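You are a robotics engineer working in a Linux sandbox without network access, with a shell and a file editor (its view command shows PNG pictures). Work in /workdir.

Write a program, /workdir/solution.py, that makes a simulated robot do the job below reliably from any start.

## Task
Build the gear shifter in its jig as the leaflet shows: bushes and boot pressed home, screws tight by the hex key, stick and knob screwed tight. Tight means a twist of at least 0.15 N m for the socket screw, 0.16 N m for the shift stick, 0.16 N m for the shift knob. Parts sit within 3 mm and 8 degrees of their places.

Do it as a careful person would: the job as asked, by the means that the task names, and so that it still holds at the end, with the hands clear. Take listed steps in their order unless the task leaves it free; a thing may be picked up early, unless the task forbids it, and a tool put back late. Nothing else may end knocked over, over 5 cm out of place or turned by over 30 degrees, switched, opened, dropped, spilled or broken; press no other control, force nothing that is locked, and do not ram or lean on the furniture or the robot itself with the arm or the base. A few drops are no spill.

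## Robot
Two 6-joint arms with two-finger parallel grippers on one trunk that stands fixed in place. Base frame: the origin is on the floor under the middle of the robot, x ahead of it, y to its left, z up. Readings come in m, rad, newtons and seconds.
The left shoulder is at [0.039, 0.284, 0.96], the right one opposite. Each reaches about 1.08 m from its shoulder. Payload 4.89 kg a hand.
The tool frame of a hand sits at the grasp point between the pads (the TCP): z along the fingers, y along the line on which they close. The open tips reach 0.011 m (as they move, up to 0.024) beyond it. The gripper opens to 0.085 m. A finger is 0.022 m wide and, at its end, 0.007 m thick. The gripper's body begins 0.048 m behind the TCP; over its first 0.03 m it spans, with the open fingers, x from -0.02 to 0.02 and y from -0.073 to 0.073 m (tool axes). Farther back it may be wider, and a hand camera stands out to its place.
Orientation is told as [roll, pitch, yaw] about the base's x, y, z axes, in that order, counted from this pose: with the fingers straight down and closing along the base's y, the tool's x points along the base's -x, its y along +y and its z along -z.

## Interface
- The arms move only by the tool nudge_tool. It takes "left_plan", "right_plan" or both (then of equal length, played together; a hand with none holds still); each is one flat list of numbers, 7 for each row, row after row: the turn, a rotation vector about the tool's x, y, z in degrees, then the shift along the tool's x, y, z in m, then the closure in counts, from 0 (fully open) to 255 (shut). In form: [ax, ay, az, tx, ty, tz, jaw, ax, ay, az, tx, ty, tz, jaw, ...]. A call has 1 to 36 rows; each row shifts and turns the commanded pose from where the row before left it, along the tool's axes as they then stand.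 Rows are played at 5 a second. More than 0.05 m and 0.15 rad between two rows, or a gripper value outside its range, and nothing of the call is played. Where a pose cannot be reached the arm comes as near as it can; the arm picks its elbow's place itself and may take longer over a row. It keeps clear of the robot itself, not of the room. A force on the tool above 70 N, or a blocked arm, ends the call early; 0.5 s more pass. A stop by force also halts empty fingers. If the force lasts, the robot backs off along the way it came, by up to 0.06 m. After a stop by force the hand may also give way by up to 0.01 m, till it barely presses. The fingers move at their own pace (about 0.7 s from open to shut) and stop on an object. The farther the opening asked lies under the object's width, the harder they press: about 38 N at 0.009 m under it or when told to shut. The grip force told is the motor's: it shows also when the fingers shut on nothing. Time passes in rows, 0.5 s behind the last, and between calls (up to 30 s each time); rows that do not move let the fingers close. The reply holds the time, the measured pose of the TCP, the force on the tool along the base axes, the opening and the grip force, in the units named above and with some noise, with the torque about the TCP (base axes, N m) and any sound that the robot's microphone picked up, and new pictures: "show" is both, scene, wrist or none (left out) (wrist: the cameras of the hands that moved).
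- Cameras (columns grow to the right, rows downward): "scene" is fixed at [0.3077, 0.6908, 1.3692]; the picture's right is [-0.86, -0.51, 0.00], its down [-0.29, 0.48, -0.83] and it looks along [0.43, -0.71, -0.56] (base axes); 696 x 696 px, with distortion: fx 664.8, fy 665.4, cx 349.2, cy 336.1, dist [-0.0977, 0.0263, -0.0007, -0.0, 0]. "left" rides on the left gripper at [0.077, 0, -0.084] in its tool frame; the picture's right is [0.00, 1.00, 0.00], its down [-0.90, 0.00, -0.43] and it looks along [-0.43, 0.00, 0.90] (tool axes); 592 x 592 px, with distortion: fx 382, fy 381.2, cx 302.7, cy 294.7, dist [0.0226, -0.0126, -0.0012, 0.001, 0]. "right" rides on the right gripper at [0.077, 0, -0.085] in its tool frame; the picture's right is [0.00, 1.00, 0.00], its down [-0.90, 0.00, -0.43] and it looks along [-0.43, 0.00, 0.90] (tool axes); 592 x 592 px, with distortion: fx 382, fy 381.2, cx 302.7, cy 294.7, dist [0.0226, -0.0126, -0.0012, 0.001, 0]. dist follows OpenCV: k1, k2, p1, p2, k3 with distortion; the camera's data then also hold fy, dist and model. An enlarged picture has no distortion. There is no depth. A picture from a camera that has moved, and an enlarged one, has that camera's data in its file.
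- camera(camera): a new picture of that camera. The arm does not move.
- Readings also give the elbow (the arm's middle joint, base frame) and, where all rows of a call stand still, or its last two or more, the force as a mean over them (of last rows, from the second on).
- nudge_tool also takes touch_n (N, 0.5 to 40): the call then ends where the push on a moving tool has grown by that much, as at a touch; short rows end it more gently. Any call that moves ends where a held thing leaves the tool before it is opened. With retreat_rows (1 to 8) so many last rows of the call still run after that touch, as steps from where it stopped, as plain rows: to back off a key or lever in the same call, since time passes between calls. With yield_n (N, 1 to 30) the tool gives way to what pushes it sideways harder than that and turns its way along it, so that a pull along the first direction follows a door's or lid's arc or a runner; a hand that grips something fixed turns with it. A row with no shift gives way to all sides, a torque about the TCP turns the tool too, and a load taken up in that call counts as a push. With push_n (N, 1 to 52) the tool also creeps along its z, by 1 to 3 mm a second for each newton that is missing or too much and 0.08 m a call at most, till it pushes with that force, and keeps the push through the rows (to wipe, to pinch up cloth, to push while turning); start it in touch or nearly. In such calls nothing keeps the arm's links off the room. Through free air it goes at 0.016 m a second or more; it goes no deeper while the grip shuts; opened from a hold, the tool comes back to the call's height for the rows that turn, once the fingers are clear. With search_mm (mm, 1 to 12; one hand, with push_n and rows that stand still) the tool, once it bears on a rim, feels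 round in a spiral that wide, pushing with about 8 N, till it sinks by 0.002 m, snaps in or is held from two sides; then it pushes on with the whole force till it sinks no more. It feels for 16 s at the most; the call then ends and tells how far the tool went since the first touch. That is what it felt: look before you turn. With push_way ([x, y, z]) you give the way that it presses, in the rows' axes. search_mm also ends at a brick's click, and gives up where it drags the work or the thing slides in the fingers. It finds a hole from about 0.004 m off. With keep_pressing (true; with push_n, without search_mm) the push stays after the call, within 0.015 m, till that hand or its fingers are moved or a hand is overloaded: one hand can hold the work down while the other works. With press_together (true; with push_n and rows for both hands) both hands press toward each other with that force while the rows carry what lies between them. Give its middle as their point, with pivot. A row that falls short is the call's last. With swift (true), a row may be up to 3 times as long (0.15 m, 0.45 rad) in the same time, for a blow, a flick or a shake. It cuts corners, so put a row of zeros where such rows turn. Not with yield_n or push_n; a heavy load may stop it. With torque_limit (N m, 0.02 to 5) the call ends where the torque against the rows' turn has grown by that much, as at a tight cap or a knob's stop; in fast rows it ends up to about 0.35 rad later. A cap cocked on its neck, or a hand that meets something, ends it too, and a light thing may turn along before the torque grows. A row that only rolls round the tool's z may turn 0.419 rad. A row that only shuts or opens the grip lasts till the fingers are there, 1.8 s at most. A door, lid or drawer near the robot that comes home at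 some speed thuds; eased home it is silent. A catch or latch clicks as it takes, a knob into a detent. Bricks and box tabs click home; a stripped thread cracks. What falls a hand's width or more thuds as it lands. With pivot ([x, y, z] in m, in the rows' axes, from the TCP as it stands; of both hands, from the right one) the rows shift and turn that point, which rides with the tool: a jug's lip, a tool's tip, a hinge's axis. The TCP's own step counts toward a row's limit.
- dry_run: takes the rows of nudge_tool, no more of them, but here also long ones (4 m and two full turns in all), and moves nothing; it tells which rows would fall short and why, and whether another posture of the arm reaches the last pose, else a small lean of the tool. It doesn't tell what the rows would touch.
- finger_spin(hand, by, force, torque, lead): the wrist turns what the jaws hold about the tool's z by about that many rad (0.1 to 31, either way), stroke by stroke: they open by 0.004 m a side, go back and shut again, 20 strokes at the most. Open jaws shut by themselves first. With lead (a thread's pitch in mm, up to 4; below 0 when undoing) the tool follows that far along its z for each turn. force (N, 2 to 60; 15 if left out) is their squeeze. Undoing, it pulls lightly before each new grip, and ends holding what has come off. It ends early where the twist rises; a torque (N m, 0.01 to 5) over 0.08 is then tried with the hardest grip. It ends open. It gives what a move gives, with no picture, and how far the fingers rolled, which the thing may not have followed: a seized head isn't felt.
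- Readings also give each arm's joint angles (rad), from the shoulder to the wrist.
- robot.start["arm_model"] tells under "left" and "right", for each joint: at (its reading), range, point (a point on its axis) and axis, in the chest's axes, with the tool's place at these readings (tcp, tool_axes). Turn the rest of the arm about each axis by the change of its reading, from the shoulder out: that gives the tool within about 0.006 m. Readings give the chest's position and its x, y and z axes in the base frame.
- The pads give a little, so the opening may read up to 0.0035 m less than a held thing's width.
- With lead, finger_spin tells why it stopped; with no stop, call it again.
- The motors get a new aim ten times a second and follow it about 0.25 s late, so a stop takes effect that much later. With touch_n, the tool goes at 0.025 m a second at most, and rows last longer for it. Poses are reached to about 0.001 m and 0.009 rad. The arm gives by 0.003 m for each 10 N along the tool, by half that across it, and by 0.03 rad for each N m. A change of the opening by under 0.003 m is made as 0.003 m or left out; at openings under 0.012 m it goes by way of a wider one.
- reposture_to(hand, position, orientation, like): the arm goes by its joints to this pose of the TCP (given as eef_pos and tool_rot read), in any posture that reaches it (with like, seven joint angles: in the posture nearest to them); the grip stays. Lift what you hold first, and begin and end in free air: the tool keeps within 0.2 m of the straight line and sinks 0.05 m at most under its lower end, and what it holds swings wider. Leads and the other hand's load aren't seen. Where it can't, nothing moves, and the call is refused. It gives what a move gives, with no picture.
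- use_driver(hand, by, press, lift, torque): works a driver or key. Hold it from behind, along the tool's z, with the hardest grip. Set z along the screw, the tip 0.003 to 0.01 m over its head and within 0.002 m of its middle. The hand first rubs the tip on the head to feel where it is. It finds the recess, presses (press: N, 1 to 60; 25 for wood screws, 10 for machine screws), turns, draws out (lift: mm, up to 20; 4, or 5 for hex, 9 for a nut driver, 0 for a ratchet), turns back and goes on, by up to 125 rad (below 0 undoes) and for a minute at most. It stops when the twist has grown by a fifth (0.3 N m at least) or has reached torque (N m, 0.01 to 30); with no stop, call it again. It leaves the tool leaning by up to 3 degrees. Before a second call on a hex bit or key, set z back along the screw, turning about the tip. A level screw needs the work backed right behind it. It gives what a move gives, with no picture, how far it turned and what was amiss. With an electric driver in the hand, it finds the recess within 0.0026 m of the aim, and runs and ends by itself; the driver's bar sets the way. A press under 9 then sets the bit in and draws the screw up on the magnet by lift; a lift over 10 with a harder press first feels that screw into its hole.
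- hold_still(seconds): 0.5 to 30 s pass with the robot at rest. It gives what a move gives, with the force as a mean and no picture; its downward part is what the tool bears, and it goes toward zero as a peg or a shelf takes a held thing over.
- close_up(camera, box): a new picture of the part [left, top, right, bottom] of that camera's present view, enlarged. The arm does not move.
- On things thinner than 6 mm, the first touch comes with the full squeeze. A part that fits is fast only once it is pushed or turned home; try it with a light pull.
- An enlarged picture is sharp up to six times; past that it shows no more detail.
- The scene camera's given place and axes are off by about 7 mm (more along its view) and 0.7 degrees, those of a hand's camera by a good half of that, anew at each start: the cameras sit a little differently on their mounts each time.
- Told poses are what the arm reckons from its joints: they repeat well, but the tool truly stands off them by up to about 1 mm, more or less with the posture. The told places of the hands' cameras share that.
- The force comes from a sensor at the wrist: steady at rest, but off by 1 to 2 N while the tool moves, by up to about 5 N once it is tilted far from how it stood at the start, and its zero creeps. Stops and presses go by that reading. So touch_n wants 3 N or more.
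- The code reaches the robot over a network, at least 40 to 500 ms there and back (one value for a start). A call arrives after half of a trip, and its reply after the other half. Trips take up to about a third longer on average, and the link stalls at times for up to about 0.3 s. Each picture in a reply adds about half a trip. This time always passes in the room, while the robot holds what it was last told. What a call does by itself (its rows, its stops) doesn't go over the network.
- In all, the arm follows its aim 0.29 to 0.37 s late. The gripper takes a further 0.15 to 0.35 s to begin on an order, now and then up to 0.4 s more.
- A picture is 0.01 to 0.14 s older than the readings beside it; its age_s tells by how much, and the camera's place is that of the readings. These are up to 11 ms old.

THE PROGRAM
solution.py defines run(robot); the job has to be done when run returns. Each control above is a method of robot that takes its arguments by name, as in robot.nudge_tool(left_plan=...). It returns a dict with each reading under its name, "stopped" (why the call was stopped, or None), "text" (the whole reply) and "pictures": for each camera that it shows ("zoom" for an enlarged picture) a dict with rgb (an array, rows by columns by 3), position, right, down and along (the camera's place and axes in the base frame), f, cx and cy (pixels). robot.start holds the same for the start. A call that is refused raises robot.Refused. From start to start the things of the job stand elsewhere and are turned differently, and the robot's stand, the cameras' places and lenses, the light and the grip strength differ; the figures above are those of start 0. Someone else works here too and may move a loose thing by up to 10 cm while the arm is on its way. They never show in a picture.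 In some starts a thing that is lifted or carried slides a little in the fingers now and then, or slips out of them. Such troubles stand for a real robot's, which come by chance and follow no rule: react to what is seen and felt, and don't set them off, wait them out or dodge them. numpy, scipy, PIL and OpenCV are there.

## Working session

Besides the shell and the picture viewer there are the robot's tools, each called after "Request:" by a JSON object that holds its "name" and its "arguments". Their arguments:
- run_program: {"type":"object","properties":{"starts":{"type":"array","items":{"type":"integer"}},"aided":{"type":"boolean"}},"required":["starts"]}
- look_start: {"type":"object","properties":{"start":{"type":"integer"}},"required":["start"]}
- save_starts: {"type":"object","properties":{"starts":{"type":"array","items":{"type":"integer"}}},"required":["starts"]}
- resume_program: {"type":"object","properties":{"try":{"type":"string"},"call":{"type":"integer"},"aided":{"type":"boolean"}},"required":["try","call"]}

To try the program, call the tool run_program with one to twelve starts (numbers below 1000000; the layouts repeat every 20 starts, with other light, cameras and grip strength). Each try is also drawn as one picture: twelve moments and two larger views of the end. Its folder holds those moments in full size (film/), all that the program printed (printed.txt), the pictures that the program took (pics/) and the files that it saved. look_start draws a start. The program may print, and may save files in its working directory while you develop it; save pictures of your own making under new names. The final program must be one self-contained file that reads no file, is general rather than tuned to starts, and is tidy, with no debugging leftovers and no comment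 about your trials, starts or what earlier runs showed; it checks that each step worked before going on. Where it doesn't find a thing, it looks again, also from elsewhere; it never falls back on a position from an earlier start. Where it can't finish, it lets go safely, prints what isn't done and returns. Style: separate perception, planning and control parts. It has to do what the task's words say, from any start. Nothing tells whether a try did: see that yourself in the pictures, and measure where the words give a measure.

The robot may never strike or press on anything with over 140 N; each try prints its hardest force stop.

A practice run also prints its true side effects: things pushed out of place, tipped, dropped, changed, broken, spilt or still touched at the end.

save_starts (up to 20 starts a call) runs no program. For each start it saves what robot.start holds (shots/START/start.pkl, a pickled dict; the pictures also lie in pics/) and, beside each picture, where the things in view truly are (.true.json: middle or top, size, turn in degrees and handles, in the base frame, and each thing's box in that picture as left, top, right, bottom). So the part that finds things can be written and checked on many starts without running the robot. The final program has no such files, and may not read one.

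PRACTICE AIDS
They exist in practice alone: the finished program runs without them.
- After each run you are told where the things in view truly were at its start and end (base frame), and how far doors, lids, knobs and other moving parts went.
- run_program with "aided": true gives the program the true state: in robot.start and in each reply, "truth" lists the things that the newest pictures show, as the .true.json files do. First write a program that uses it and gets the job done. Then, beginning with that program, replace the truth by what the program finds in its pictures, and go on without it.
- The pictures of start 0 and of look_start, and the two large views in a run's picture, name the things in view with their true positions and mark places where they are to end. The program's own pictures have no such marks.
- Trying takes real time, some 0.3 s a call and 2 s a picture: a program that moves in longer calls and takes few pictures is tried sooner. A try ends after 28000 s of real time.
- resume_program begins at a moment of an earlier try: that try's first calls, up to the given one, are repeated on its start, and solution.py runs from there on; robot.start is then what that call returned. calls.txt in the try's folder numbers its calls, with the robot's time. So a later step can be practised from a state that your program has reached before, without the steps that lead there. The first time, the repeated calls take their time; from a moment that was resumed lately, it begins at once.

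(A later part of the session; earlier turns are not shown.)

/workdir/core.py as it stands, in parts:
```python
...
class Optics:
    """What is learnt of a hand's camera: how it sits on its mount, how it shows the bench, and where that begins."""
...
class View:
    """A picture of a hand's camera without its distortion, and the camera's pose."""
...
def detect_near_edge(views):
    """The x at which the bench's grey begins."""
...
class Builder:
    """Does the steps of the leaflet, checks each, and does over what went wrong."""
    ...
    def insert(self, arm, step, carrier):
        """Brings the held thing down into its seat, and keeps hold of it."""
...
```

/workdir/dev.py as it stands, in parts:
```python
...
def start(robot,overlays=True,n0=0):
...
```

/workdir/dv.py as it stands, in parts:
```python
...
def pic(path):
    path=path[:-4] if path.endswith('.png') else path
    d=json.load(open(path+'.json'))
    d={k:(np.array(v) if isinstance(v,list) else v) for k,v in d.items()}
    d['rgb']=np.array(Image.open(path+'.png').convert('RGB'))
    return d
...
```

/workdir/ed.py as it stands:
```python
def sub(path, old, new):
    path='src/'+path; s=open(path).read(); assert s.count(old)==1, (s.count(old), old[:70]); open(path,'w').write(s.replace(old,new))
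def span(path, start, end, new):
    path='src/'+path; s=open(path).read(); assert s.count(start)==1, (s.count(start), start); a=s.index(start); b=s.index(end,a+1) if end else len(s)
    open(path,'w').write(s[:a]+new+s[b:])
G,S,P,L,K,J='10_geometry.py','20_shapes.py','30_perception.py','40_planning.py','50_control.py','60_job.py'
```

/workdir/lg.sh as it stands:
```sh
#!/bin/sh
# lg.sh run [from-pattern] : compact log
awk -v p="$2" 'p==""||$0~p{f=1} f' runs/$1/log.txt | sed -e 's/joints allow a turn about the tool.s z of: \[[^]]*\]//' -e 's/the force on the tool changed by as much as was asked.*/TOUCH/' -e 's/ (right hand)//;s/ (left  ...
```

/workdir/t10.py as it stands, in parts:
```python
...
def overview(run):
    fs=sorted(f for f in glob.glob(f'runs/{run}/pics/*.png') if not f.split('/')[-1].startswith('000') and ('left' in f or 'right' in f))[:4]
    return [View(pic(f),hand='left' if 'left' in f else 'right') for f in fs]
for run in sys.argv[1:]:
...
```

```bash
cd /workdir; W=170 ./lg.sh 019_start7 | grep -v "^ #.*close_up" | awk '/^ #/{ if ($0 ~ /push_n|heard|stopped/) print; next } {print}' | head -90
```

```text
 plan boot left 1.4 w42 gap6.0 [-0. -6. -10.]
 plan boot left 1.4 w42 gap6.0 [-0. -6. -10.]
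 fit boot 0.77 (926.4 172.6 739.8 | -0.0 -0.0 0.0) moved [0.26 -0.2 -0.24]
 plan boot left 1.4 w42 gap6.0 [-0. -6. -10.]
 fit boot 0.31 (830.6 58.3 868.6 | -0.2 0.4 -59.2) moved [-0.45 -0.73 0.11]
 fit boot 0.32 (830.0 58.1 868.5 | -0.1 0.2 -59.2) moved [-0.53 -0.28 -0.21]
 fit jig 0.65 (829.2 60.2 782.2 | -0.0 -0.0 89.9) moved [-2.36 1.47 0.21]
 #273 t730.2 L 18r j165 {'touch_n': 8} -> [830.1 62.4 845. ] [-0.2 -5.9 -70.1] F[0.3 0. -0.8] T[-0.07 0.12 0. ] o41.5 g32 heard: snap | stopped in row 18: TOUCH
 > lower boot -0.9
 #274 t733.3 L 10r j165 {'push_n': 31.9, way} -> [830.2 62.5 844.7] [0.1 -6.2 -70.2] F[-3.9 -0.3 32.2] T[-0.03 0.37 0. ] o41.5 g32 
 > fit_height boot 0.0 score 0.46
== saved s20 {'what': 'x'} at call 277 t 738 cpu 2 rss 133 clock 10:17
 plan stick right 0.4 w18 gap6.0 [-0. -12. 5.]
 plan stick right 0.4 w18 gap6.0 [-0. -12. 5.]
 fit holder 0.66 (779.0 -245.4 773.1 | -0.1 -0.1 -105.2) moved [-0.11 -0.37 0.13]
 fit stick 0.58 (855.7 -191.1 772.7 | -0.4 -0.1 -105.3) moved [-0.31 -0.01 -0.05]
 plan stick right 0.4 w18 gap6.0 [0. -12. 5.]
 fit stick 0.60 (827.7 60.3 870.9 | 0.8 0.4 -80.0) moved [-0.39 -0.19 0.27]
 fit stick 0.61 (827.7 60.3 870.9 | 0.9 0.3 -80.0) moved [-0.29 -0.14 0.42]
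 fit jig 0.55 (831.0 59.3 781.4 | 0.0 0.2 90.1) moved [1.81 -0.98 -0.78]
 > lower stick 0.1
 #289 t774.7 R 8r j237 {'push_n': 2.8, 'torque_limit': 0.12, way} -> [829.7 61.8 920.7] [-0.2 -11.4 -29.5] F[-0.1 -0.3 1.8] T[0. -0.07 0.02] o18.0 g32 
 > fit_height stick 0.0 score 0.59
 fit jig 0.69 (830.0 60.2 782.3 | -0.0 0.2 90.0) moved [-1.02 0.94 0.92]
 #299 t807.9 L 24r j237 {'push_n': 3.4, 'torque_limit': 0.12, way} -> [830.2 60.8 919. ] [0.1 0.1 -110. ] F[1.2 -0.3 4.1] T[0.02 -0.07 0.02] o17.5 g31 
 > run_down stick turned 180 left 5.2
 #303 t825.0 L 24r j237 {'push_n': 3.4, 'torque_limit': 0.12, way} -> [830.1 60.1 917.8] [0.3 0.3 -109.4] F[1.8 0. 2.7] T[-0.01 0.05 0.02] o17.5 g32 
 > run_down stick turned 180 left 4.5
 #307 t840.4 L 24r j237 {'push_n': 3.4, 'torque_limit': 0.12, way} -> [830.3 60. 916.4] [0.3 0. -109.7] F[0.2 -0.1 3.1] T[-0.01 0.15 0.03] o17.5 g32 
 > run_down stick turned 180 left 3.7
 #311 t855.9 L 24r j237 {'push_n': 3.4, 'torque_limit': 0.12, way} -> [830.2 59.9 916.3] [0.4 0.2 -109.9] F[0.4 -1.4 3.9] T[-0.11 0.19 0.03] o17.5 g32 
 > run_down stick turned 180 left 3.0
 #315 t871.5 L 24r j237 {'push_n': 3.4, 'torque_limit': 0.12, way} -> [830.7 60.5 915.9] [0.1 -0.3 -110.1] F[-0.4 -1.1 4. ] T[-0.14 0.15 0.01] o17.5 g32 
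 > run_down stick turned 180 left 2.2
 #319 t887.4 L 24r j237 {'push_n': 3.4, 'torque_limit': 0.12, way} -> [830.9 60.1 914.8] [0.1 0. -109.5] F[0.2 -0.3 4. ] T[0. 0.16 0. ] o17.5 g32 
 > run_down stick turned 180 left 1.5
 #323 t903.4 L 24r j237 {'push_n': 3.4, 'torque_limit': 0.12, way} -> [830.3 60.5 914. ] [0.2 -0.4 -109.9] F[1.3 -1.3 3.2] T[-0.11 0.02 0.01] o17.5 g31 
 > run_down stick turned 180 left 0.7
 #327 t917.8 L 24r j237 {'push_n': 3.4, 'torque_limit': 0.12, way} -> [831.7 59.1 913.7] [0.3 0.2 -34.8] F[1.5 0. 0. ] T[0. 0.19 -0.01] o17.5 g31 stopped in row 16: the t
 > strain 0.25
 > run_down stick turned 105 left 0.3
== saved s20 {'what': 'x'} at call 334 t 931 cpu 7 rss 134 clock 10:24
 plan knob right 1.3 w48 gap6.0 [-0. -18. -95.]
 plan knob right 1.3 w48 gap6.0 [-0. -18. -95.]
 fit holder 0.80 (778.7 -245.3 772.9 | -0.1 -0.1 -105.3) moved [-0.28 -0.16 -0.14]
 fit knob 0.79 (838.0 -248.3 772.9 | -0.1 -0.1 -105.3) moved [0. 0.17 0.18]
 plan knob right 1.2 w48 gap6.0 [-0. -18. -85.]
 fit knob 0.65 (830.3 60.8 941.8 | -0.0 -0.3 -0.3) moved [0.31 0.13 -0.07]
 fit knob 0.64 (829.3 60.4 941.9 | -0.9 2.0 -0.3) moved [0.26 0.06 -0.3 ]
 fit jig 0.65 (830.5 58.4 781.7 | 0.2 0.1 90.2) moved [0.49 -1.79 -0.67]
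 > lower knob 0.5
 #347 t968.1 R 7r j148 {'push_n': 2.2, 'torque_limit': 0.12, way} -> [828.9 61. 961.9] [0. -17.8 -29.6] F[-0.4 -0.3 1.6] T[-0.07 -0.03 0.01] o47.5 g31 
 > fit_height knob 0.0 score 0.59
 fit jig 0.74 (830.3 60.0 781.9 | 0.1 -0.0 90.0) moved [-0.17 1.58 0.24]
 #357 t998.1 L 24r j148 {'push_n': 3.1, 'torque_limit': 0.12, way} -> [830.9 60.2 958.8] [0. -6.4 -109.8] F[-0.3 0.2 3.1] T[-0.02 0.05 0.01] o47.3 g32 
 > run_down knob turned 180 left 8.3
 #361 t1014.5 L 24r j148 {'push_n': 3.1, 'torque_limit': 0.12, way} -> [831.6 60.3 958.5] [-0.4 -5.7 -109.9] F[-0.6 0.4 3. ] T[0.02 0.17 0.06] o47.3 g32 
 > run_down knob turned 180 left 7.5
 #365 t1030.8 L 24r j148 {'push_n': 3.1, 'torque_limit': 0.12, way} -> [830.8 60.3 957.6] [-0.4 -6. -109.9] F[0.5 -0.1 2.4] T[0.04 0.12 0.04] o47.3 g32 
 > run_down knob turned 180 left 6.8
 #369 t1045.9 L 24r j148 {'push_n': 3.1, 'torque_limit': 0.12, way} -> [830.7 60.6 956.9] [-0.3 -6. -110.2] F[0.3 0.1 4.5] T[-0.05 0.08 0.03] o47.3 g32 
 > run_down knob turned 180 left 6.0
 #373 t1064.1 L 24r j148 {'push_n': 3.1, 'torque_limit': 0.12, way} -> [830.5 59.9 955.2] [-0.1 -6.2 -110.2] F[0.2 0.2 3.8] T[-0.07 0.16 0.05] o47.3 g32 
 > run_down knob turned 180 left 5.2
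 #377 t1080.3 L 24r j148 {'push_n': 3.1, 'torque_limit': 0.12, way} -> [830.2 60.6 954.7] [0.2 -5.9 -109.7] F[0.8 -0.7 3.5] T[0.06 0.13 0.03] o47.3 g32 
 > run_down knob turned 180 left 4.5
 #381 t1096.3 L 24r j148 {'push_n': 3.1, 'torque_limit': 0.12, way} -> [831.3 61.3 954.7] [-0.2 -6. -110.1] F[0.9 0.1 3. ] T[-0.1 -0.05 0. ] o47.3 g32 
 > run_down knob turned 180 left 3.7
 #385 t1113.2 L 24r j148 {'push_n': 3.1, 'torque_limit': 0.12, way} -> [830.9 60.1 953.9] [-0.1 -6. -110.2] F[1. -0.1 3.6] T[-0.05 -0.07 0.01] o47.3 g32 
 > run_down knob turned 180 left 3.0
 #389 t1129.5 L 24r j148 {'push_n': 3.1, 'torque_limit': 0.12, way} -> [831.6 61.5 952.9] [-0.1 -6.2 -110. ] F[1.5 -0.3 2.5] T[-0.09 -0.27 0.02] o47.3 g32 
 > run_down knob turned 180 left 2.2
 #393 t1148.8 L 24r j148 {'push_n': 3.1, 'torque_limit': 0.12, way} -> [831.2 62.2 952.3] [0.1 -6.4 -110.3] F[0.5 -0.3 2.9] T[-0.05 0.04 0.01] o47.3 g32 
 > run_down knob turned 180 left 1.5
 #397 t1167.0 L 24r j148 {'push_n': 3.1, 'torque_limit': 0.12, way} -> [831.6 61.1 951.2] [0. -6.3 -110.1] F[-0.2 -0.1 3. ] T[-0.04 0.08 0. ] o47.3 g32 
 > run_down knob turned 180 left 0.7
 #401 t1181.6 L 24r j148 {'push_n': 3.1, 'torque_limit': 0.12, way} -> [829.7 59.6 951.4] [0.2 -6.1 -42.6] F[0.4 0. 0.9] T[-0.02 0.02 -0.03] o47.3 g32 stopped in row 16: 
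 > strain 0.42
 > run_down knob turned 112 left 0.3
== saved s20 {'what': 'x'} at call 411 t 1200 cpu 10 rss 138 clock 10:33
```

View /workdir/runs/019_start7/film.png

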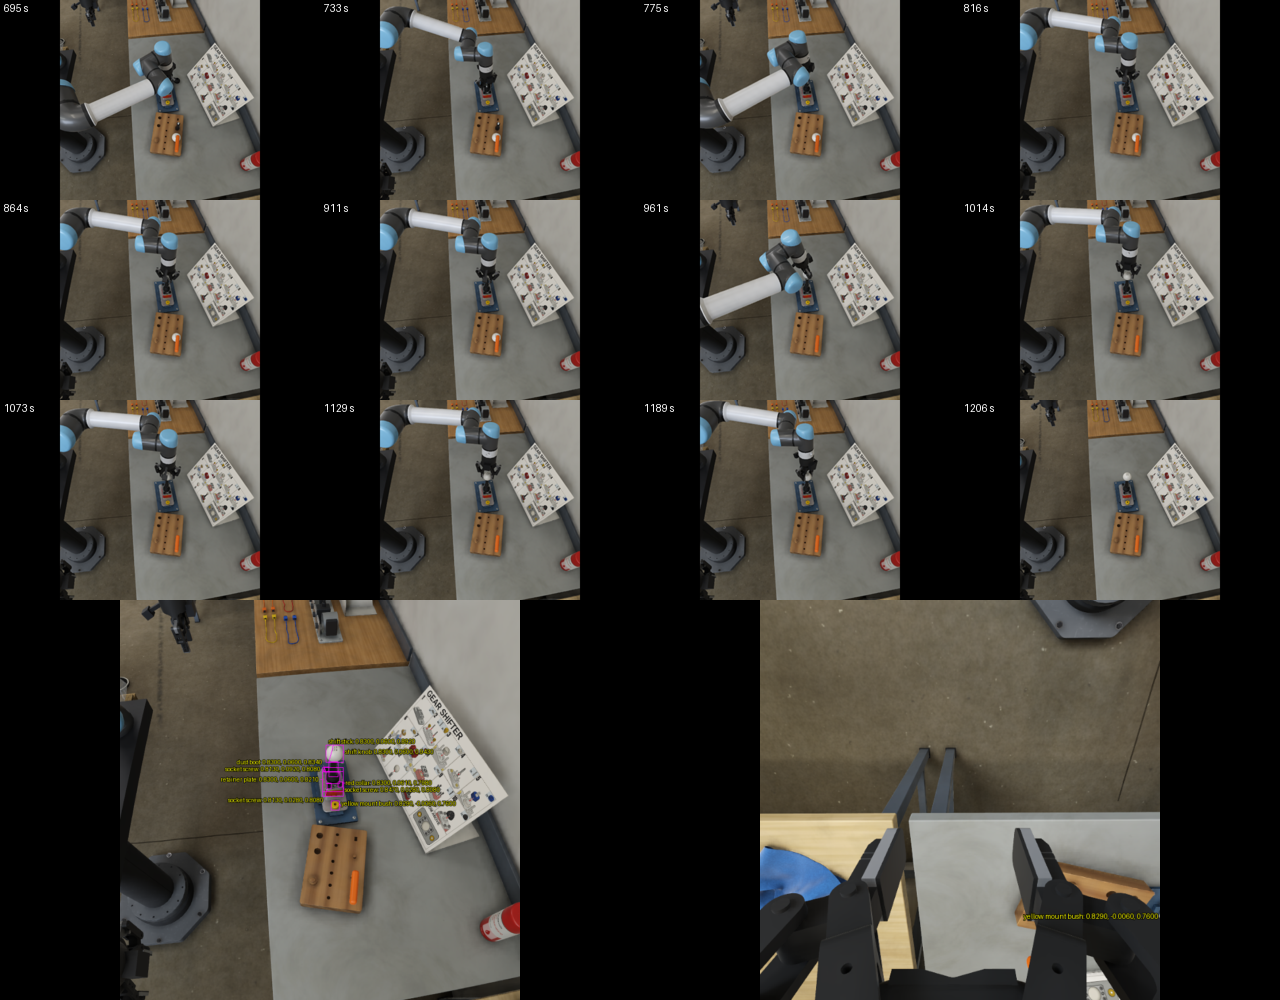

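```bash
cd /workdir
free -m; cat /sys/fs/cgroup/memory.max 2>/dev/null; python3 - <<'E'
s=open('/workdir/t10.py').read()
s=s.replace("    return [View(pic(f),hand='left' if 'left' in f else 'right') for f in fs]","    O={'left':Optics(),'right':Optics()}\n    views=[View(pic(f),O['left' if 'left' in f else 'right']) for f in fs]\n    e=detect_near_edge(views)\n    for o in O.values(): o.near_edge=e\n    return views")
s+="import resource; print(resource.getrusage(0).ru_maxrss//1024)\n"
open('/workdir/t10.py','w').write(s)
E
(python3 t10.py 006_start0 006_start1 014_start3 014_start13 > /tmp/a.txt 2>&1 &  python3 t10.py 006_start5 006_start6 014_start18 > /tmp/b.txt 2>&1; wait); cat /tmp/a.txt /tmp/b.txt
cat > solution.py <<'E'
import sys, os; sys.path.insert(0,'/workdir')
import dev, core as C, traceback
def run(robot):
    try:
        C.run(dev.start(robot))
    except Exception:
        traceback.print_exc(file=sys.stdout)
E
```

```text
               total        used        free      shared  buff/cache   available
Mem:            3984         316        3713          13         157        3668
Swap:              0           0           0
006_start0 19s jig 0.63/ holder 0.60/1 collar 0.75/9 cap 0.77/10 cup 0.68/8 boot 0.56/6 plate 0.72/7 lever 0.31/3,0.31/12,0.30/2
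006_start1 15s jig 0.64/ holder 0.63/3 collar 0.74/8 cap 0.78/5 cup 0.73/6 boot 0.51/7,0.51/6,0.14/104 plate 0.64/7 lever 0.34/8,0.32/7,0.28/155L
014_start3 16s jig 0.62/ holder 0.67/7 collar 0.76/8 cap 0.80/7 cup 0.74/5 boot 0.52/7,0.52/7,0.08/202 plate 0.62/8 lever 0.33/8,0.33/8,0.33/7
014_start13 15s jig 0.64/ holder 0.58/6 collar 0.71/5 cap 0.76/5 cup 0.70/4 boot 0.56/2 plate 0.67/4 lever 0.30/398L,0.30/4L,0.28/14L
283
006_start5 19s jig 0.64/ holder 0.59/3 collar 0.76/3 cap 0.77/6 cup 0.75/2 boot 0.60/3 plate 0.68/6 lever 0.35/4,0.34/3,0.34/5
006_start6 16s jig 0.69/ holder 0.68/6 collar 0.73/4 cap 0.78/4 cup 0.70/7 boot 0.60/4 plate 0.70/4 lever 0.47/5,0.45/7,0.37/4
014_start18 16s jig 0.61/ holder 0.59/1 collar 0.78/1 cap 0.76/2 cup 0.71/3 boot 0.55/2 plate 0.64/2 lever 0.40/7,0.39/5,0.38/4
281
```

Request:
{"name": "run_program", "arguments": {"starts": [21,22,23,24,26,30,32,33,34,35,38]}}

```text
start 21: the program ran to its end; ended at 1550 s after 680 calls; force stops 0; side effects: none; picture: runs/020_start21/film.png
truly, at the start (base frame, m): dowel pin middle [0.72, -0.216, 0.767], turned -65.0 degrees; dowel pin middle [0.735, -0.248, 0.767], turned -65.0 degrees; white pivot cup middle [0.703, -0.099, 0.748], turned -24.0 degrees; blue pivot cap middle [0.78, 0.171, 0.747], turned -8.0 degrees; ball lever middle [0.858, -0.123, 0.79], turned 41.0 degrees; brass thrust ring middle [0.737, -0.374, 0.785], turned -65.0 degrees; red collar middle [0.947, 0.044, 0.756], turned -36.0 degrees; retainer plate middle [0.848, 0.4, 0.747], turned 70.0 degrees; yellow mount bush middle [0.677, -0.248, 0.773], turned -65.0 degrees; yellow mount bush middle [0.699, -0.293, 0.773], turned -65.0 degrees; socket screw middle [0.753, -0.295, 0.77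], turned -65.0 degrees; socket screw middle [0.768, -0.327, 0.77], turned -65.0 degrees; socket screw middle [0.783, -0.358, 0.77], turned -65.0 degrees; socket screw middle [0.798, -0.39, 0.77], turned -65.0 degrees; dust boot middle [0.747, 0.377, 0.752], turned 73.0 degrees; shift stick middle [0.798, -0.251, 0.816], turned -65.0 degrees
truly, at the end (base frame, m): dowel pin middle [0.814, 0.045, 0.805], turned -20.0 degrees; ball lever middle [0.823, 0.012, 0.819], turned 103.0 degrees; brass thrust ring middle [0.824, 0.012, 0.818], turned -28.0 degrees; red collar middle [0.821, 0.013, 0.806], turned -77.0 degrees; retainer plate middle [0.825, 0.012, 0.828], turned 103.0 degrees; yellow mount bush middle [0.802, 0.079, 0.772], turned 44.0 degrees; socket screw middle [0.845, -0.014, 0.807], turned 2.0 degrees; socket screw middle [0.798, 0.04, 0.815], turned 67.0 degrees; socket screw middle [0.813, -0.022, 0.815], turned 8.0 degrees; socket screw middle [0.831, 0.048, 0.816], turned -16.0 degrees; dust boot middle [0.747, 0.377, 0.752], turned 73.0 degrees; shift stick middle [0.798, -0.251, 0.816], turned -65.0 degrees; shift knob middle [0.822, -0.306, 0.795], turned -65.0 degrees

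start 22: the program ran to its end; ended at 2526 s after 1089 calls; force stops 0; side effects: none; picture: runs/020_start22/film.png
truly, at the start (base frame, m): dowel pin middle [0.836, -0.218, 0.767], turned -112.0 degrees; dowel pin middle [0.824, -0.25, 0.767], turned -112.0 degrees; white pivot cup middle [0.707, -0.042, 0.748], turned -115.0 degrees; blue pivot cap middle [0.908, 0.409, 0.747], turned -139.0 degrees; ball lever middle [0.738, -0.136, 0.79], turned -92.0 degrees; brass thrust ring middle [0.733, -0.338, 0.785], turned -112.0 degrees; red collar middle [0.837, 0.257, 0.756], turned -104.0 degrees; retainer plate middle [0.684, 0.052, 0.747], turned -130.0 degrees; yellow mount bush middle [0.784, -0.208, 0.773], turned -112.0 degrees; yellow mount bush middle [0.766, -0.254, 0.773], turned -112.0 degrees; socket screw middle [0.801, -0.295, 0.77], turned -112.0 degrees; socket screw middle [0.789, -0.328, 0.77], turned -112.0 degrees; socket screw middle [0.776, -0.36, 0.77], turned -112.0 degrees; socket screw middle [0.763, -0.393, 0.77], turned -112.0 degrees; dust boot middle [0.743, 0.223, 0.752], turned -53.0 degrees; shift stick middle [0.865, -0.299, 0.816], turned -112.0 degrees
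truly, at the end (base frame, m): ball lever middle [0.828, -0.037, 0.819], turned -81.0 degrees; red collar middle [0.826, -0.036, 0.806], turned 99.0 degrees; retainer plate middle [0.829, -0.037, 0.828], turned -80.0 degrees; yellow mount bush middle [0.832, -0.099, 0.764], turned -39.0 degrees; yellow mount bush middle [0.81, 0.031, 0.772], turned -10.0 degrees; socket screw middle [0.837, -0.002, 0.816], turned -23.0 degrees; socket screw middle [0.848, -0.064, 0.807], turned -131.0 degrees; socket screw middle [0.804, -0.007, 0.815], turned 89.0 degrees; socket screw middle [0.815, -0.07, 0.815], turned -62.0 degrees; dust boot middle [0.743, 0.223, 0.752], turned -53.0 degrees; shift stick middle [0.865, -0.299, 0.816], turned -112.0 degrees; shift knob middle [0.841, -0.354, 0.795], turned -112.0 degrees

start 23: the program ran to its end; ended at 676 s after 267 calls; force stops 0; side effects: none; picture: runs/020_start23/film.png
truly, at the start (base frame, m): dowel pin middle [0.86, -0.185, 0.767], turned -121.0 degrees; dowel pin middle [0.842, -0.215, 0.767], turned -121.0 degrees; white pivot cup middle [0.7, 0.232, 0.748], turned -2.0 degrees; blue pivot cap middle [0.769, 0.097, 0.747], turned -164.0 degrees; ball lever middle [1.006, 0.01, 0.79], turned -98.0 degrees; brass thrust ring middle [0.738, -0.287, 0.785], turned -121.0 degrees; red collar middle [0.862, 0.177, 0.756], turned -85.0 degrees; retainer plate middle [0.964, 0.162, 0.747], turned 172.0 degrees; yellow mount bush middle [0.81, -0.167, 0.773], turned -121.0 degrees; yellow mount bush middle [0.785, -0.21, 0.773], turned -121.0 degrees; socket screw middle [0.813, -0.256, 0.77], turned -121.0 degrees; socket screw middle [0.795, -0.286, 0.77], turned -121.0 degrees; socket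 screw middle [0.777, -0.316, 0.77], turned -121.0 degrees; socket screw middle [0.759, -0.346, 0.77], turned -121.0 degrees; dust boot middle [0.85, 0.324, 0.752], turned 4.0 degrees; shift stick middle [0.875, -0.27, 0.816], turned -121.0 degrees
truly, at the end (base frame, m): ball lever middle [0.88, 0.011, 0.811], turned -89.0 degrees; red collar middle [0.88, 0.011, 0.798], turned -90.0 degrees; retainer plate middle [0.88, 0.011, 0.821], turned 90.0 degrees; yellow mount bush middle [0.88, 0.076, 0.76], turned -169.0 degrees; yellow mount bush middle [0.88, -0.056, 0.76], turned -40.0 degrees; socket screw middle [0.863, 0.042, 0.808], turned 161.0 degrees; socket screw middle [0.897, -0.021, 0.808], turned -71.0 degrees; socket screw middle [0.837, -0.098, 0.751], turned -168.0 degrees; socket screw middle [0.759, -0.346, 0.77], turned -121.0 degrees; dust boot middle [0.85, 0.324, 0.752], turned 4.0 degrees; shift stick middle [0.875, -0.27, 0.816], turned -121.0 degrees; shift knob middle [0.842, -0.32, 0.795], turned -121.0 degrees

start 24: the program ran to its end; ended at 6272 s after 2887 calls; force stops 0; side effects: sh base was pushed out of place; picture: runs/020_start24/film.png
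truly, at the start (base frame, m): dowel pin middle [0.823, -0.189, 0.767], turned -100.0 degrees; dowel pin middle [0.816, -0.223, 0.767], turned -100.0 degrees; white pivot cup middle [0.873, 0.336, 0.748], turned 36.0 degrees; blue pivot cap middle [0.76, 0.381, 0.747], turned -1.0 degrees; ball lever middle [0.965, -0.303, 0.79], turned 113.0 degrees; brass thrust ring middle [0.745, -0.327, 0.785], turned -100.0 degrees; red collar middle [0.761, -0.092, 0.756], turned 24.0 degrees; retainer plate middle [0.807, 0.178, 0.747], turned 42.0 degrees; yellow mount bush middle [0.77, -0.189, 0.773], turned -100.0 degrees; yellow mount bush middle [0.761, -0.239, 0.773], turned -100.0 degrees; socket screw middle [0.804, -0.272, 0.77], turned -100.0 degrees; socket screw middle [0.797, -0.306, 0.77], turned -100.0 degrees; socket screw middle [0.791, -0.341, 0.77], turned -100.0 degrees; socket screw middle [0.785, -0.375, 0.77], turned -100.0 degrees; dust boot middle [0.71, 0.188, 0.752], turned 62.0 degrees; shift stick middle [0.866, -0.263, 0.816], turned -100.0 degrees
truly, at the end (base frame, m): ball lever middle [0.907, -0.04, 0.82], turned 105.0 degrees; red collar middle [0.908, -0.04, 0.807], turned -75.0 degrees; retainer plate middle [0.908, -0.039, 0.83], turned -76.0 degrees; yellow mount bush middle [0.89, 0.023, 0.769], turned -123.0 degrees; yellow mount bush middle [0.925, -0.104, 0.769], turned 4.0 degrees; socket screw middle [0.883, -0.014, 0.812], turned -103.0 degrees; socket screw middle [0.933, -0.067, 0.817], turned -44.0 degrees; socket screw middle [0.916, -0.005, 0.817], turned -98.0 degrees; socket screw middle [0.9, -0.076, 0.817], turned -50.0 degrees; dust boot middle [0.71, 0.188, 0.752], turned 62.0 degrees; shift stick middle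 [0.866, -0.263, 0.816], turned -100.0 degrees; shift knob middle [0.854, -0.321, 0.795], turned -100.0 degrees

start 26: the program ran to its end; ended at 3662 s after 1775 calls; force stops 0; side effects: none; picture: runs/020_start26/film.png
truly, at the start (base frame, m): dowel pin middle [0.823, -0.161, 0.767], turned -111.0 degrees; dowel pin middle [0.811, -0.193, 0.767], turned -111.0 degrees; white pivot cup middle [0.802, 0.158, 0.748], turned -158.0 degrees; blue pivot cap middle [0.77, -0.053, 0.747], turned -57.0 degrees; ball lever middle [0.673, -0.019, 0.79], turned 129.0 degrees; brass thrust ring middle [0.721, -0.282, 0.785], turned -111.0 degrees; red collar middle [0.845, 0.435, 0.756], turned 159.0 degrees; retainer plate middle [0.783, 0.287, 0.747], turned 128.0 degrees; yellow mount bush middle [0.771, -0.151, 0.773], turned -111.0 degrees; yellow mount bush middle [0.753, -0.198, 0.773], turned -111.0 degrees; socket screw middle [0.789, -0.239, 0.77], turned -111.0 degrees; socket screw middle [0.777, -0.271, 0.77], turned -111.0 degrees; socket screw middle [0.765, -0.304, 0.77], turned -111.0 degrees; socket screw middle [0.752, -0.337, 0.77], turned -111.0 degrees; dust boot middle [0.978, 0.018, 0.752], turned 98.0 degrees; shift stick middle [0.853, -0.241, 0.816], turned -111.0 degrees
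truly, at the end (base frame, m): ball lever middle [0.88, 0.013, 0.816], turned 89.0 degrees; red collar middle [0.88, 0.013, 0.802], turned 89.0 degrees; retainer plate middle [0.879, 0.013, 0.825], turned 89.0 degrees; yellow mount bush middle [0.879, -0.051, 0.761], turned -23.0 degrees; yellow mount bush middle [0.881, 0.081, 0.768], turned -132.0 degrees; socket screw middle [0.863, 0.045, 0.809], turned 101.0 degrees; socket screw middle [0.897, -0.019, 0.806], turned -53.0 degrees; socket screw middle [0.897, 0.045, 0.809], turned -137.0 degrees; socket screw middle [0.863, -0.019, 0.81], turned 73.0 degrees; dust boot middle [0.948, 0.249, 0.752], turned 132.0 degrees; shift stick middle [0.853, -0.241, 0.816], turned -111.0 degrees; shift knob middle [0.829, -0.297, 0.795], turned -111.0 degrees

start 30: the program ran to its end; ended at 2859 s after 1375 calls; force stops 0; side effects: none; picture: runs/020_start30/film.png
truly, at the start (base frame, m): dowel pin middle [0.895, -0.195, 0.767], turned -96.0 degrees; dowel pin middle [0.891, -0.23, 0.767], turned -96.0 degrees; white pivot cup middle [0.687, 0.306, 0.748], turned -178.0 degrees; blue pivot cap middle [0.711, 0.119, 0.747], turned -41.0 degrees; ball lever middle [1.0, -0.077, 0.79], turned -4.0 degrees; brass thrust ring middle [0.827, -0.339, 0.785], turned -96.0 degrees; red collar middle [0.755, -0.093, 0.756], turned -38.0 degrees; retainer plate middle [0.982, 0.224, 0.747], turned 68.0 degrees; yellow mount bush middle [0.842, -0.2, 0.773], turned -96.0 degrees; yellow mount bush middle [0.837, -0.249, 0.773], turned -96.0 degrees; socket screw middle [0.882, -0.279, 0.77], turned -96.0 degrees; socket screw middle [0.878, -0.314, 0.77], turned -96.0 degrees; socket screw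 middle [0.874, -0.349, 0.77], turned -96.0 degrees; socket screw middle [0.871, -0.384, 0.77], turned -96.0 degrees; dust boot middle [0.791, 0.246, 0.752], turned 172.0 degrees; shift stick middle [0.943, -0.266, 0.816], turned -96.0 degrees
truly, at the end (base frame, m): dowel pin middle [0.879, -0.073, 0.795], turned -80.0 degrees; white pivot cup middle [0.879, -0.04, 0.784], turned -135.0 degrees; blue pivot cap middle [0.879, -0.04, 0.799], turned -21.0 degrees; red collar middle [0.879, -0.041, 0.798], turned 89.0 degrees; retainer plate middle [0.879, -0.04, 0.821], turned 89.0 degrees; yellow mount bush middle [0.879, -0.107, 0.76], turned -10.0 degrees; socket screw middle [0.862, -0.009, 0.803], turned 125.0 degrees; socket screw middle [0.896, -0.073, 0.803], turned -76.0 degrees; socket screw middle [0.862, -0.073, 0.803], turned -71.0 degrees; dust boot middle [0.879, -0.04, 0.834], turned 179.0 degrees; shift stick middle [0.878, -0.04, 0.893], turned 95.0 degrees; shift knob middle [0.935, -0.325, 0.795], turned -96.0 degrees

start 32: the program ran to its end; ended at 3052 s after 1695 calls; force stops 0; side effects: sh base was pushed out of place; picture: runs/020_start32/film.png
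truly, at the start (base frame, m): dowel pin middle [0.777, -0.201, 0.767], turned -89.0 degrees; dowel pin middle [0.778, -0.236, 0.767], turned -89.0 degrees; white pivot cup middle [1.025, -0.017, 0.748], turned 160.0 degrees; blue pivot cap middle [0.74, 0.291, 0.747], turned -73.0 degrees; ball lever middle [0.758, -0.093, 0.79], turned -178.0 degrees; brass thrust ring middle [0.728, -0.352, 0.785], turned -89.0 degrees; red collar middle [0.747, 0.001, 0.756], turned -34.0 degrees; retainer plate middle [0.819, 0.174, 0.747], turned -151.0 degrees; yellow mount bush middle [0.726, -0.212, 0.773], turned -89.0 degrees; yellow mount bush middle [0.726, -0.262, 0.773], turned -89.0 degrees; socket screw middle [0.775, -0.286, 0.77], turned -89.0 degrees; socket screw middle [0.775, -0.321, 0.77], turned -89.0 degrees; socket screw middle [0.776, -0.356, 0.77], turned -89.0 degrees; socket screw middle [0.776, -0.391, 0.77], turned -89.0 degrees; dust boot middle [1.035, 0.143, 0.752], turned 78.0 degrees; shift stick middle [0.834, -0.265, 0.816], turned -89.0 degrees
truly, at the end (base frame, m): ball lever middle [0.908, -0.037, 0.82], turned -70.0 degrees; red collar middle [0.91, -0.037, 0.807], turned -70.0 degrees; retainer plate middle [0.909, -0.036, 0.83], turned -70.0 degrees; yellow mount bush middle [0.887, 0.025, 0.769], turned -110.0 degrees; yellow mount bush middle [0.933, -0.099, 0.769], turned 21.0 degrees; socket screw middle [0.883, -0.013, 0.812], turned -111.0 degrees; socket screw middle [0.937, -0.061, 0.817], turned 60.0 degrees; socket screw middle [0.915, -0.001, 0.817], turned 26.0 degrees; socket screw middle [0.905, -0.073, 0.817], turned -30.0 degrees; dust boot middle [1.035, 0.143, 0.752], turned 78.0 degrees; shift stick middle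 [0.834, -0.265, 0.816], turned -89.0 degrees; shift knob middle [0.833, -0.325, 0.795], turned -89.0 degrees

start 33: the program ran to its end; ended at 2788 s after 988 calls; force stops 0; side effects: none; picture: runs/020_start33/film.png
truly, at the start (base frame, m): dowel pin middle [0.871, -0.22, 0.767], turned -83.0 degrees; dowel pin middle [0.875, -0.255, 0.767], turned -83.0 degrees; white pivot cup middle [0.647, 0.047, 0.748], turned -62.0 degrees; blue pivot cap middle [0.945, 0.068, 0.747], turned -146.0 degrees; ball lever middle [0.899, 0.092, 0.756], turned -133.0 degrees; brass thrust ring middle [0.837, -0.375, 0.785], turned -83.0 degrees; red collar middle [0.912, 0.304, 0.756], turned -160.0 degrees; retainer plate middle [0.863, 0.197, 0.747], turned 172.0 degrees; yellow mount bush middle [0.821, -0.237, 0.773], turned -83.0 degrees; yellow mount bush middle [0.827, -0.286, 0.773], turned -83.0 degrees; socket screw middle [0.877, -0.305, 0.77], turned -83.0 degrees; socket screw middle [0.881, -0.34, 0.77], turned -83.0 degrees; socket screw middle [0.886, -0.375, 0.77], turned -83.0 degrees; socket screw middle [0.89, -0.409, 0.77], turned -83.0 degrees; dust boot middle [0.753, 0.267, 0.752], turned 140.0 degrees; shift stick middle [0.934, -0.278, 0.816], turned -83.0 degrees
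truly, at the end (base frame, m): dowel pin middle [0.83, 0.041, 0.795], turned -12.0 degrees; dowel pin middle [0.829, -0.022, 0.795], turned -80.0 degrees; ball lever middle [0.83, 0.01, 0.811], turned -95.0 degrees; red collar middle [0.83, 0.01, 0.798], turned 89.0 degrees; retainer plate middle [0.829, 0.01, 0.821], turned 88.0 degrees; yellow mount bush middle [0.831, 0.076, 0.76], turned 40.0 degrees; yellow mount bush middle [0.829, -0.056, 0.76], turned 10.0 degrees; socket screw middle [0.813, 0.042, 0.803], turned -122.0 degrees; socket screw middle [0.847, -0.023, 0.803], turned 28.0 degrees; socket screw middle [0.847, 0.041, 0.803], turned -23.0 degrees; socket screw middle [0.813, -0.022, 0.803], turned -50.0 degrees; dust boot middle [0.829, 0.01, 0.834], turned 11.0 degrees; shift stick middle [0.83, 0.011, 0.892], turned -64.0 degrees; shift knob middle [0.83, 0.011, 0.943], turned 3.0 degrees

start 34: the program ran to its end; ended at 2055 s after 1010 calls; force stops 0; side effects: sh key is still touched; picture: runs/020_start34/film.png
truly, at the start (base frame, m): dowel pin middle [0.75, -0.091, 0.767], turned -98.0 degrees; dowel pin middle [0.745, -0.126, 0.767], turned -98.0 degrees; white pivot cup middle [0.677, 0.394, 0.748], turned 56.0 degrees; blue pivot cap middle [0.732, 0.062, 0.747], turned 88.0 degrees; ball lever middle [0.698, 0.154, 0.79], turned -52.0 degrees; brass thrust ring middle [0.678, -0.233, 0.785], turned -98.0 degrees; red collar middle [0.719, 0.282, 0.756], turned 90.0 degrees; retainer plate middle [0.939, 0.361, 0.747], turned -43.0 degrees; yellow mount bush middle [0.697, -0.094, 0.773], turned -98.0 degrees; yellow mount bush middle [0.69, -0.144, 0.773], turned -98.0 degrees; socket screw middle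 [0.735, -0.175, 0.77], turned -98.0 degrees; socket screw middle [0.73, -0.21, 0.77], turned -98.0 degrees; socket screw middle [0.725, -0.244, 0.77], turned -98.0 degrees; socket screw middle [0.721, -0.279, 0.77], turned -98.0 degrees; dust boot middle [0.817, 0.352, 0.752], turned -53.0 degrees; shift stick middle [0.797, -0.163, 0.816], turned -98.0 degrees
truly, at the end (base frame, m): dowel pin middle [0.83, 0.143, 0.795], turned -56.0 degrees; dowel pin middle [0.831, 0.079, 0.795], turned -78.0 degrees; white pivot cup middle [0.83, 0.111, 0.784], turned -22.0 degrees; blue pivot cap middle [0.83, 0.111, 0.799], turned 68.0 degrees; ball lever middle [0.831, 0.111, 0.811], turned -89.0 degrees; red collar middle [0.831, 0.111, 0.798], turned 90.0 degrees; retainer plate middle [0.831, 0.111, 0.821], turned -90.0 degrees; yellow mount bush middle [0.83, 0.176, 0.76], turned -130.0 degrees; yellow mount bush middle [0.831, 0.044, 0.76], turned -165.0 degrees; socket screw middle [0.813, 0.142, 0.803], turned -82.0 degrees; socket screw middle [0.813, 0.078, 0.808], turned -78.0 degrees; socket screw middle [0.847, 0.079, 0.808], turned -102.0 degrees; socket screw middle [0.847, 0.143, 0.808], turned -7.0 degrees; dust boot middle [0.817, 0.352, 0.752], turned -53.0 degrees; shift stick middle [0.797, -0.163, 0.816], turned -98.0 degrees; shift knob middle [0.787, -0.222, 0.795], turned -98.0 degrees

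start 35: the program ran to its end; ended at 2250 s after 944 calls; force stops 0; side effects: none; picture: runs/020_start35/film.png
truly, at the start (base frame, m): dowel pin middle [0.756, -0.181, 0.767], turned -74.0 degrees; dowel pin middle [0.766, -0.214, 0.767], turned -74.0 degrees; white pivot cup middle [0.863, 0.33, 0.748], turned 37.0 degrees; blue pivot cap middle [0.932, 0.155, 0.747], turned 172.0 degrees; ball lever middle [0.664, 0.007, 0.751], turned 75.0 degrees; brass thrust ring middle [0.748, -0.339, 0.785], turned -74.0 degrees; red collar middle [0.66, -0.058, 0.756], turned -11.0 degrees; retainer plate middle [0.687, 0.111, 0.747], turned -74.0 degrees; yellow mount bush middle [0.709, -0.205, 0.773], turned -74.0 degrees; yellow mount bush middle [0.723, -0.253, 0.773], turned -74.0 degrees; socket screw middle [0.776, -0.264, 0.77], turned -74.0 degrees; socket screw middle [0.786, -0.297, 0.77], turned -74.0 degrees; socket screw middle [0.795, -0.331, 0.77], turned -74.0 degrees; socket screw middle [0.805, -0.364, 0.77], turned -74.0 degrees; dust boot middle [0.834, 0.2, 0.752], turned -8.0 degrees; shift stick middle [0.828, -0.228, 0.816], turned -74.0 degrees
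truly, at the end (base frame, m): dowel pin middle [0.83, 0.042, 0.795], turned -11.0 degrees; dowel pin middle [0.83, -0.022, 0.795], turned -56.0 degrees; blue pivot cap middle [0.83, 0.01, 0.799], turned 123.0 degrees; red collar middle [0.83, 0.01, 0.798], turned -90.0 degrees; retainer plate middle [0.83, 0.01, 0.821], turned -91.0 degrees; yellow mount bush middle [0.831, 0.076, 0.76], turned -120.0 degrees; yellow mount bush middle [0.831, -0.056, 0.76], turned 11.0 degrees; socket screw middle [0.814, 0.042, 0.803], turned -120.0 degrees; socket screw middle [0.848, -0.022, 0.803], turned 45.0 degrees; socket screw middle [0.848, 0.042, 0.803], turned -24.0 degrees; socket screw middle [0.814, -0.022, 0.803], turned -55.0 degrees; dust boot middle [0.83, 0.01, 0.834], turned -108.0 degrees; shift stick middle [0.83, 0.01, 0.892], turned -50.0 degrees; shift knob middle [0.83, 0.009, 0.95], turned 161.0 degrees

start 38: the program ran to its end; ended at 2220 s after 1016 calls; force stops 0; side effects: sh key is still touched; picture: runs/020_start38/film.png
truly, at the start (base frame, m): dowel pin middle [0.932, -0.146, 0.767], turned -89.0 degrees; dowel pin middle [0.933, -0.181, 0.767], turned -89.0 degrees; white pivot cup middle [0.714, 0.355, 0.748], turned 42.0 degrees; blue pivot cap middle [0.74, 0.257, 0.747], turned -119.0 degrees; ball lever middle [0.772, -0.417, 0.79], turned 50.0 degrees; brass thrust ring middle [0.883, -0.297, 0.785], turned -89.0 degrees; red collar middle [0.727, 0.081, 0.756], turned 82.0 degrees; retainer plate middle [0.88, 0.25, 0.747], turned 100.0 degrees; yellow mount bush middle [0.881, -0.157, 0.773], turned -89.0 degrees; yellow mount bush middle [0.882, -0.207, 0.773], turned -89.0 degrees; socket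 screw middle [0.93, -0.231, 0.77], turned -89.0 degrees; socket screw middle [0.931, -0.266, 0.77], turned -89.0 degrees; socket screw middle [0.931, -0.301, 0.77], turned -89.0 degrees; socket screw middle [0.932, -0.336, 0.77], turned -89.0 degrees; dust boot middle [0.805, 0.154, 0.752], turned 163.0 degrees; shift stick middle [0.99, -0.21, 0.816], turned -89.0 degrees
truly, at the end (base frame, m): dowel pin middle [0.881, 0.042, 0.795], turned -125.0 degrees; white pivot cup middle [0.88, 0.01, 0.784], turned -27.0 degrees; blue pivot cap middle [0.88, 0.01, 0.799], turned 170.0 degrees; ball lever middle [0.88, 0.01, 0.811], turned 89.0 degrees; brass thrust ring middle [0.88, 0.01, 0.81], turned -61.0 degrees; red collar middle [0.881, 0.01, 0.798], turned 89.0 degrees; retainer plate middle [0.881, 0.011, 0.821], turned 89.0 degrees; yellow mount bush middle [0.881, 0.076, 0.76], turned -140.0 degrees; yellow mount bush middle [0.879, -0.056, 0.76], turned -1.0 degrees; socket screw middle [0.863, 0.042, 0.803], turned -104.0 degrees; socket screw middle [0.897, -0.022, 0.804], turned -144.0 degrees; socket screw middle [0.897, 0.042, 0.808], turned -111.0 degrees; socket screw middle [0.863, -0.022, 0.808], turned -58.0 degrees; dust boot middle [0.805, 0.154, 0.752], turned 163.0 degrees; shift stick middle [0.99, -0.21, 0.816], turned -89.0 degrees; shift knob middle [0.989, -0.27, 0.795], turned -89.0 degrees
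```

```bash
cd /workdir
for s in 21 22 23 24 26 30 32 33 34 35 38; do echo "=== $s"; grep -E "^(fitting|tightening|finding|laying|Stopped|The shifter|leaving)" runs/020_start$s/log.txt | cut -c1-200; grep "== saved" runs/020_start$s/log.txt | tail -1; done
```

```text
=== 21
tightening the screws: the key slipped out of the fingers
tightening the screws: the key slipped out of the fingers
tightening the screws: the key can't be found
tightening the screws: the key can't be found
tightening the screws: the key can't be found
Stopped, as it goes wrong again and again. Not done: tightening the screws, fitting the boot, fitting the stick, fitting the knob.
== saved s16 {'what': 'fitting the screw'} at call 238 t 564 cpu 54 rss 298 clock 10:52
=== 22
fitting the plate: the plate slipped out of the fingers
fitting the screw: the screw slipped out of the fingers
tightening the screws: a screw doesn't get tight
tightening the screws: the key slipped out of the fingers
tightening the screws: the key can't be found
tightening the screws: the key can't be found
tightening the screws: the key can't be found
Stopped, as it goes wrong again and again. Not done: tightening the screws, fitting the boot, fitting the stick, fitting the knob.
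== saved s16 {'what': 'fitting the screw'} at call 269 t 638 cpu 55 rss 299 clock 10:53
=== 23
fitting the screw: the screw slipped out of the fingers
fitting the screw: the screw lies out of the fingers' reach
fitting the screw: the screw lies out of the fingers' reach
fitting the screw: the screw lies out of the fingers' reach
fitting the screw: the screw lies out of the fingers' reach
Stopped, as it goes wrong again and again. Not done: fitting the screw, fitting the screw, tightening the screws, fitting the boot, fitting the stick, fitting the knob.
== saved s14 {'what': 'fitting the screw'} at call 214 t 508 cpu 49 rss 297 clock 10:51
=== 24
tightening the screws: a screw doesn't get tight
tightening the screws: a screw doesn't get tight
tightening the screws: the key's tip can't be felt out
tightening the screws: the key's tip can't be felt out
tightening the screws: a screw doesn't get tight
Stopped, as it goes wrong again and again. Not done: tightening the screws, fitting the boot, fitting the stick, fitting the knob.
== saved s16 {'what': 'fitting the screw'} at call 243 t 596 cpu 49 rss 298 clock 10:52
=== 26
fitting the bush: the bush slipped out of the fingers
tightening the screws: a screw binds before it is home
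tightening the screws: a screw binds before it is home
tightening the screws: a screw binds before it is home
tightening the screws: a screw binds before it is home
tightening the screws: a screw binds before it is home
Stopped, as it goes wrong again and again. Not done: tightening the screws, fitting the boot, fitting the stick, fitting the knob.
== saved s16 {'what': 'fitting the screw'} at call 275 t 720 cpu 51 rss 298 clock 10:55
=== 30
fitting the stick: there is no free way for the arm
fitting the stick: a move of the right arm was refused: row 1 steps farther than a row can; nothing moved
fitting the stick: a move of the right arm was refused: row 1 steps farther than a row can; nothing moved
fitting the stick: a move of the right arm was refused: row 1 steps farther than a row can; nothing moved
fitting the stick: a move of the right arm was refused: row 1 steps farther than a row can; nothing moved
Stopped, as it goes wrong again and again. Not done: fitting the stick, fitting the knob.
== saved s18 {'what': 'fitting the boot'} at call 1251 t 2598 cpu 114 rss 365 clock 12:17
=== 32
tightening the screws: a screw is out of the key's reach
tightening the screws: a screw is out of the key's reach
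tightening the screws: a screw is out of the key's reach
tightening the screws: a screw is out of the key's reach
tightening the screws: a screw is out of the key's reach
Stopped, as it goes wrong again and again. Not done: tightening the screws, fitting the boot, fitting the stick, fitting the knob.
== saved s16 {'what': 'fitting the screw'} at call 253 t 620 cpu 51 rss 299 clock 10:54
=== 33
fitting the collar: the collar could not be gripped
fitting the boot: the boot doesn't go in
fitting the boot: the boot is not seen in its seat
fitting the knob: the knob is not seen in its seat
The shifter is built.
== saved s20 {'what': 'fitting the knob'} at call 987 t 2782 cpu 112 rss 298 clock 12:11
=== 34
fitting the cap: the cap could not be gripped
fitting the screw: the screw slipped out of the fingers
tightening the screws: the key's tip can't be felt out
tightening the screws: the key doesn't go back into the holder
tightening the screws: the key doesn't go back into the holder
tightening the screws: the key doesn't go back into the holder
tightening the screws: the key doesn't go back into the holder
Stopped, as it goes wrong again and again. Not done: tightening the screws, fitting the boot, fitting the stick, fitting the knob.
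leaving: the key doesn't go back into the holder
== saved s16 {'what': 'fitting the screw'} at call 271 t 682 cpu 61 rss 298 clock 10:54
=== 35
fitting the lever: the right arm was stopped on its way
fitting the lever: the lever is not where it was
fitting the knob: a move of the left arm was refused: row 1 steps farther than a row can; nothing moved
fitting the knob: a move of the left arm was refused: row 1 steps farther than a row can; nothing moved
fitting the knob: a move of the left arm was refused: row 1 steps farther than a row can; nothing moved
fitting the knob: a move of the left arm was refused: row 1 steps farther than a row can; nothing moved
fitting the knob: a move of the left arm was refused: row 1 steps farther than a row can; nothing moved
Stopped, as it goes wrong again and again. Not done: fitting the knob.
== saved s19 {'what': 'fitting the stick'} at call 826 t 2028 cpu 131 rss 304 clock 11:42
=== 38
fitting the collar: the collar slipped out of the fingers
tightening the screws: a screw is out of the key's reach
tightening the screws: the key's tip can't be felt out
tightening the screws: the key's tip can't be felt out
tightening the screws: the key's tip can't be felt out
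tightening the screws: a move of the right arm was refused: row 1 steps farther than a row can; nothing moved
Stopped, as it goes wrong again and again. Not done: tightening the screws, fitting the boot, fitting the stick, fitting the knob.
leaving: a move of the right arm was refused: row 1 steps farther than a row can; nothing moved
== saved s16 {'what': 'fitting the screw'} at call 262 t 675 cpu 53 rss 298 clock 10:53
```

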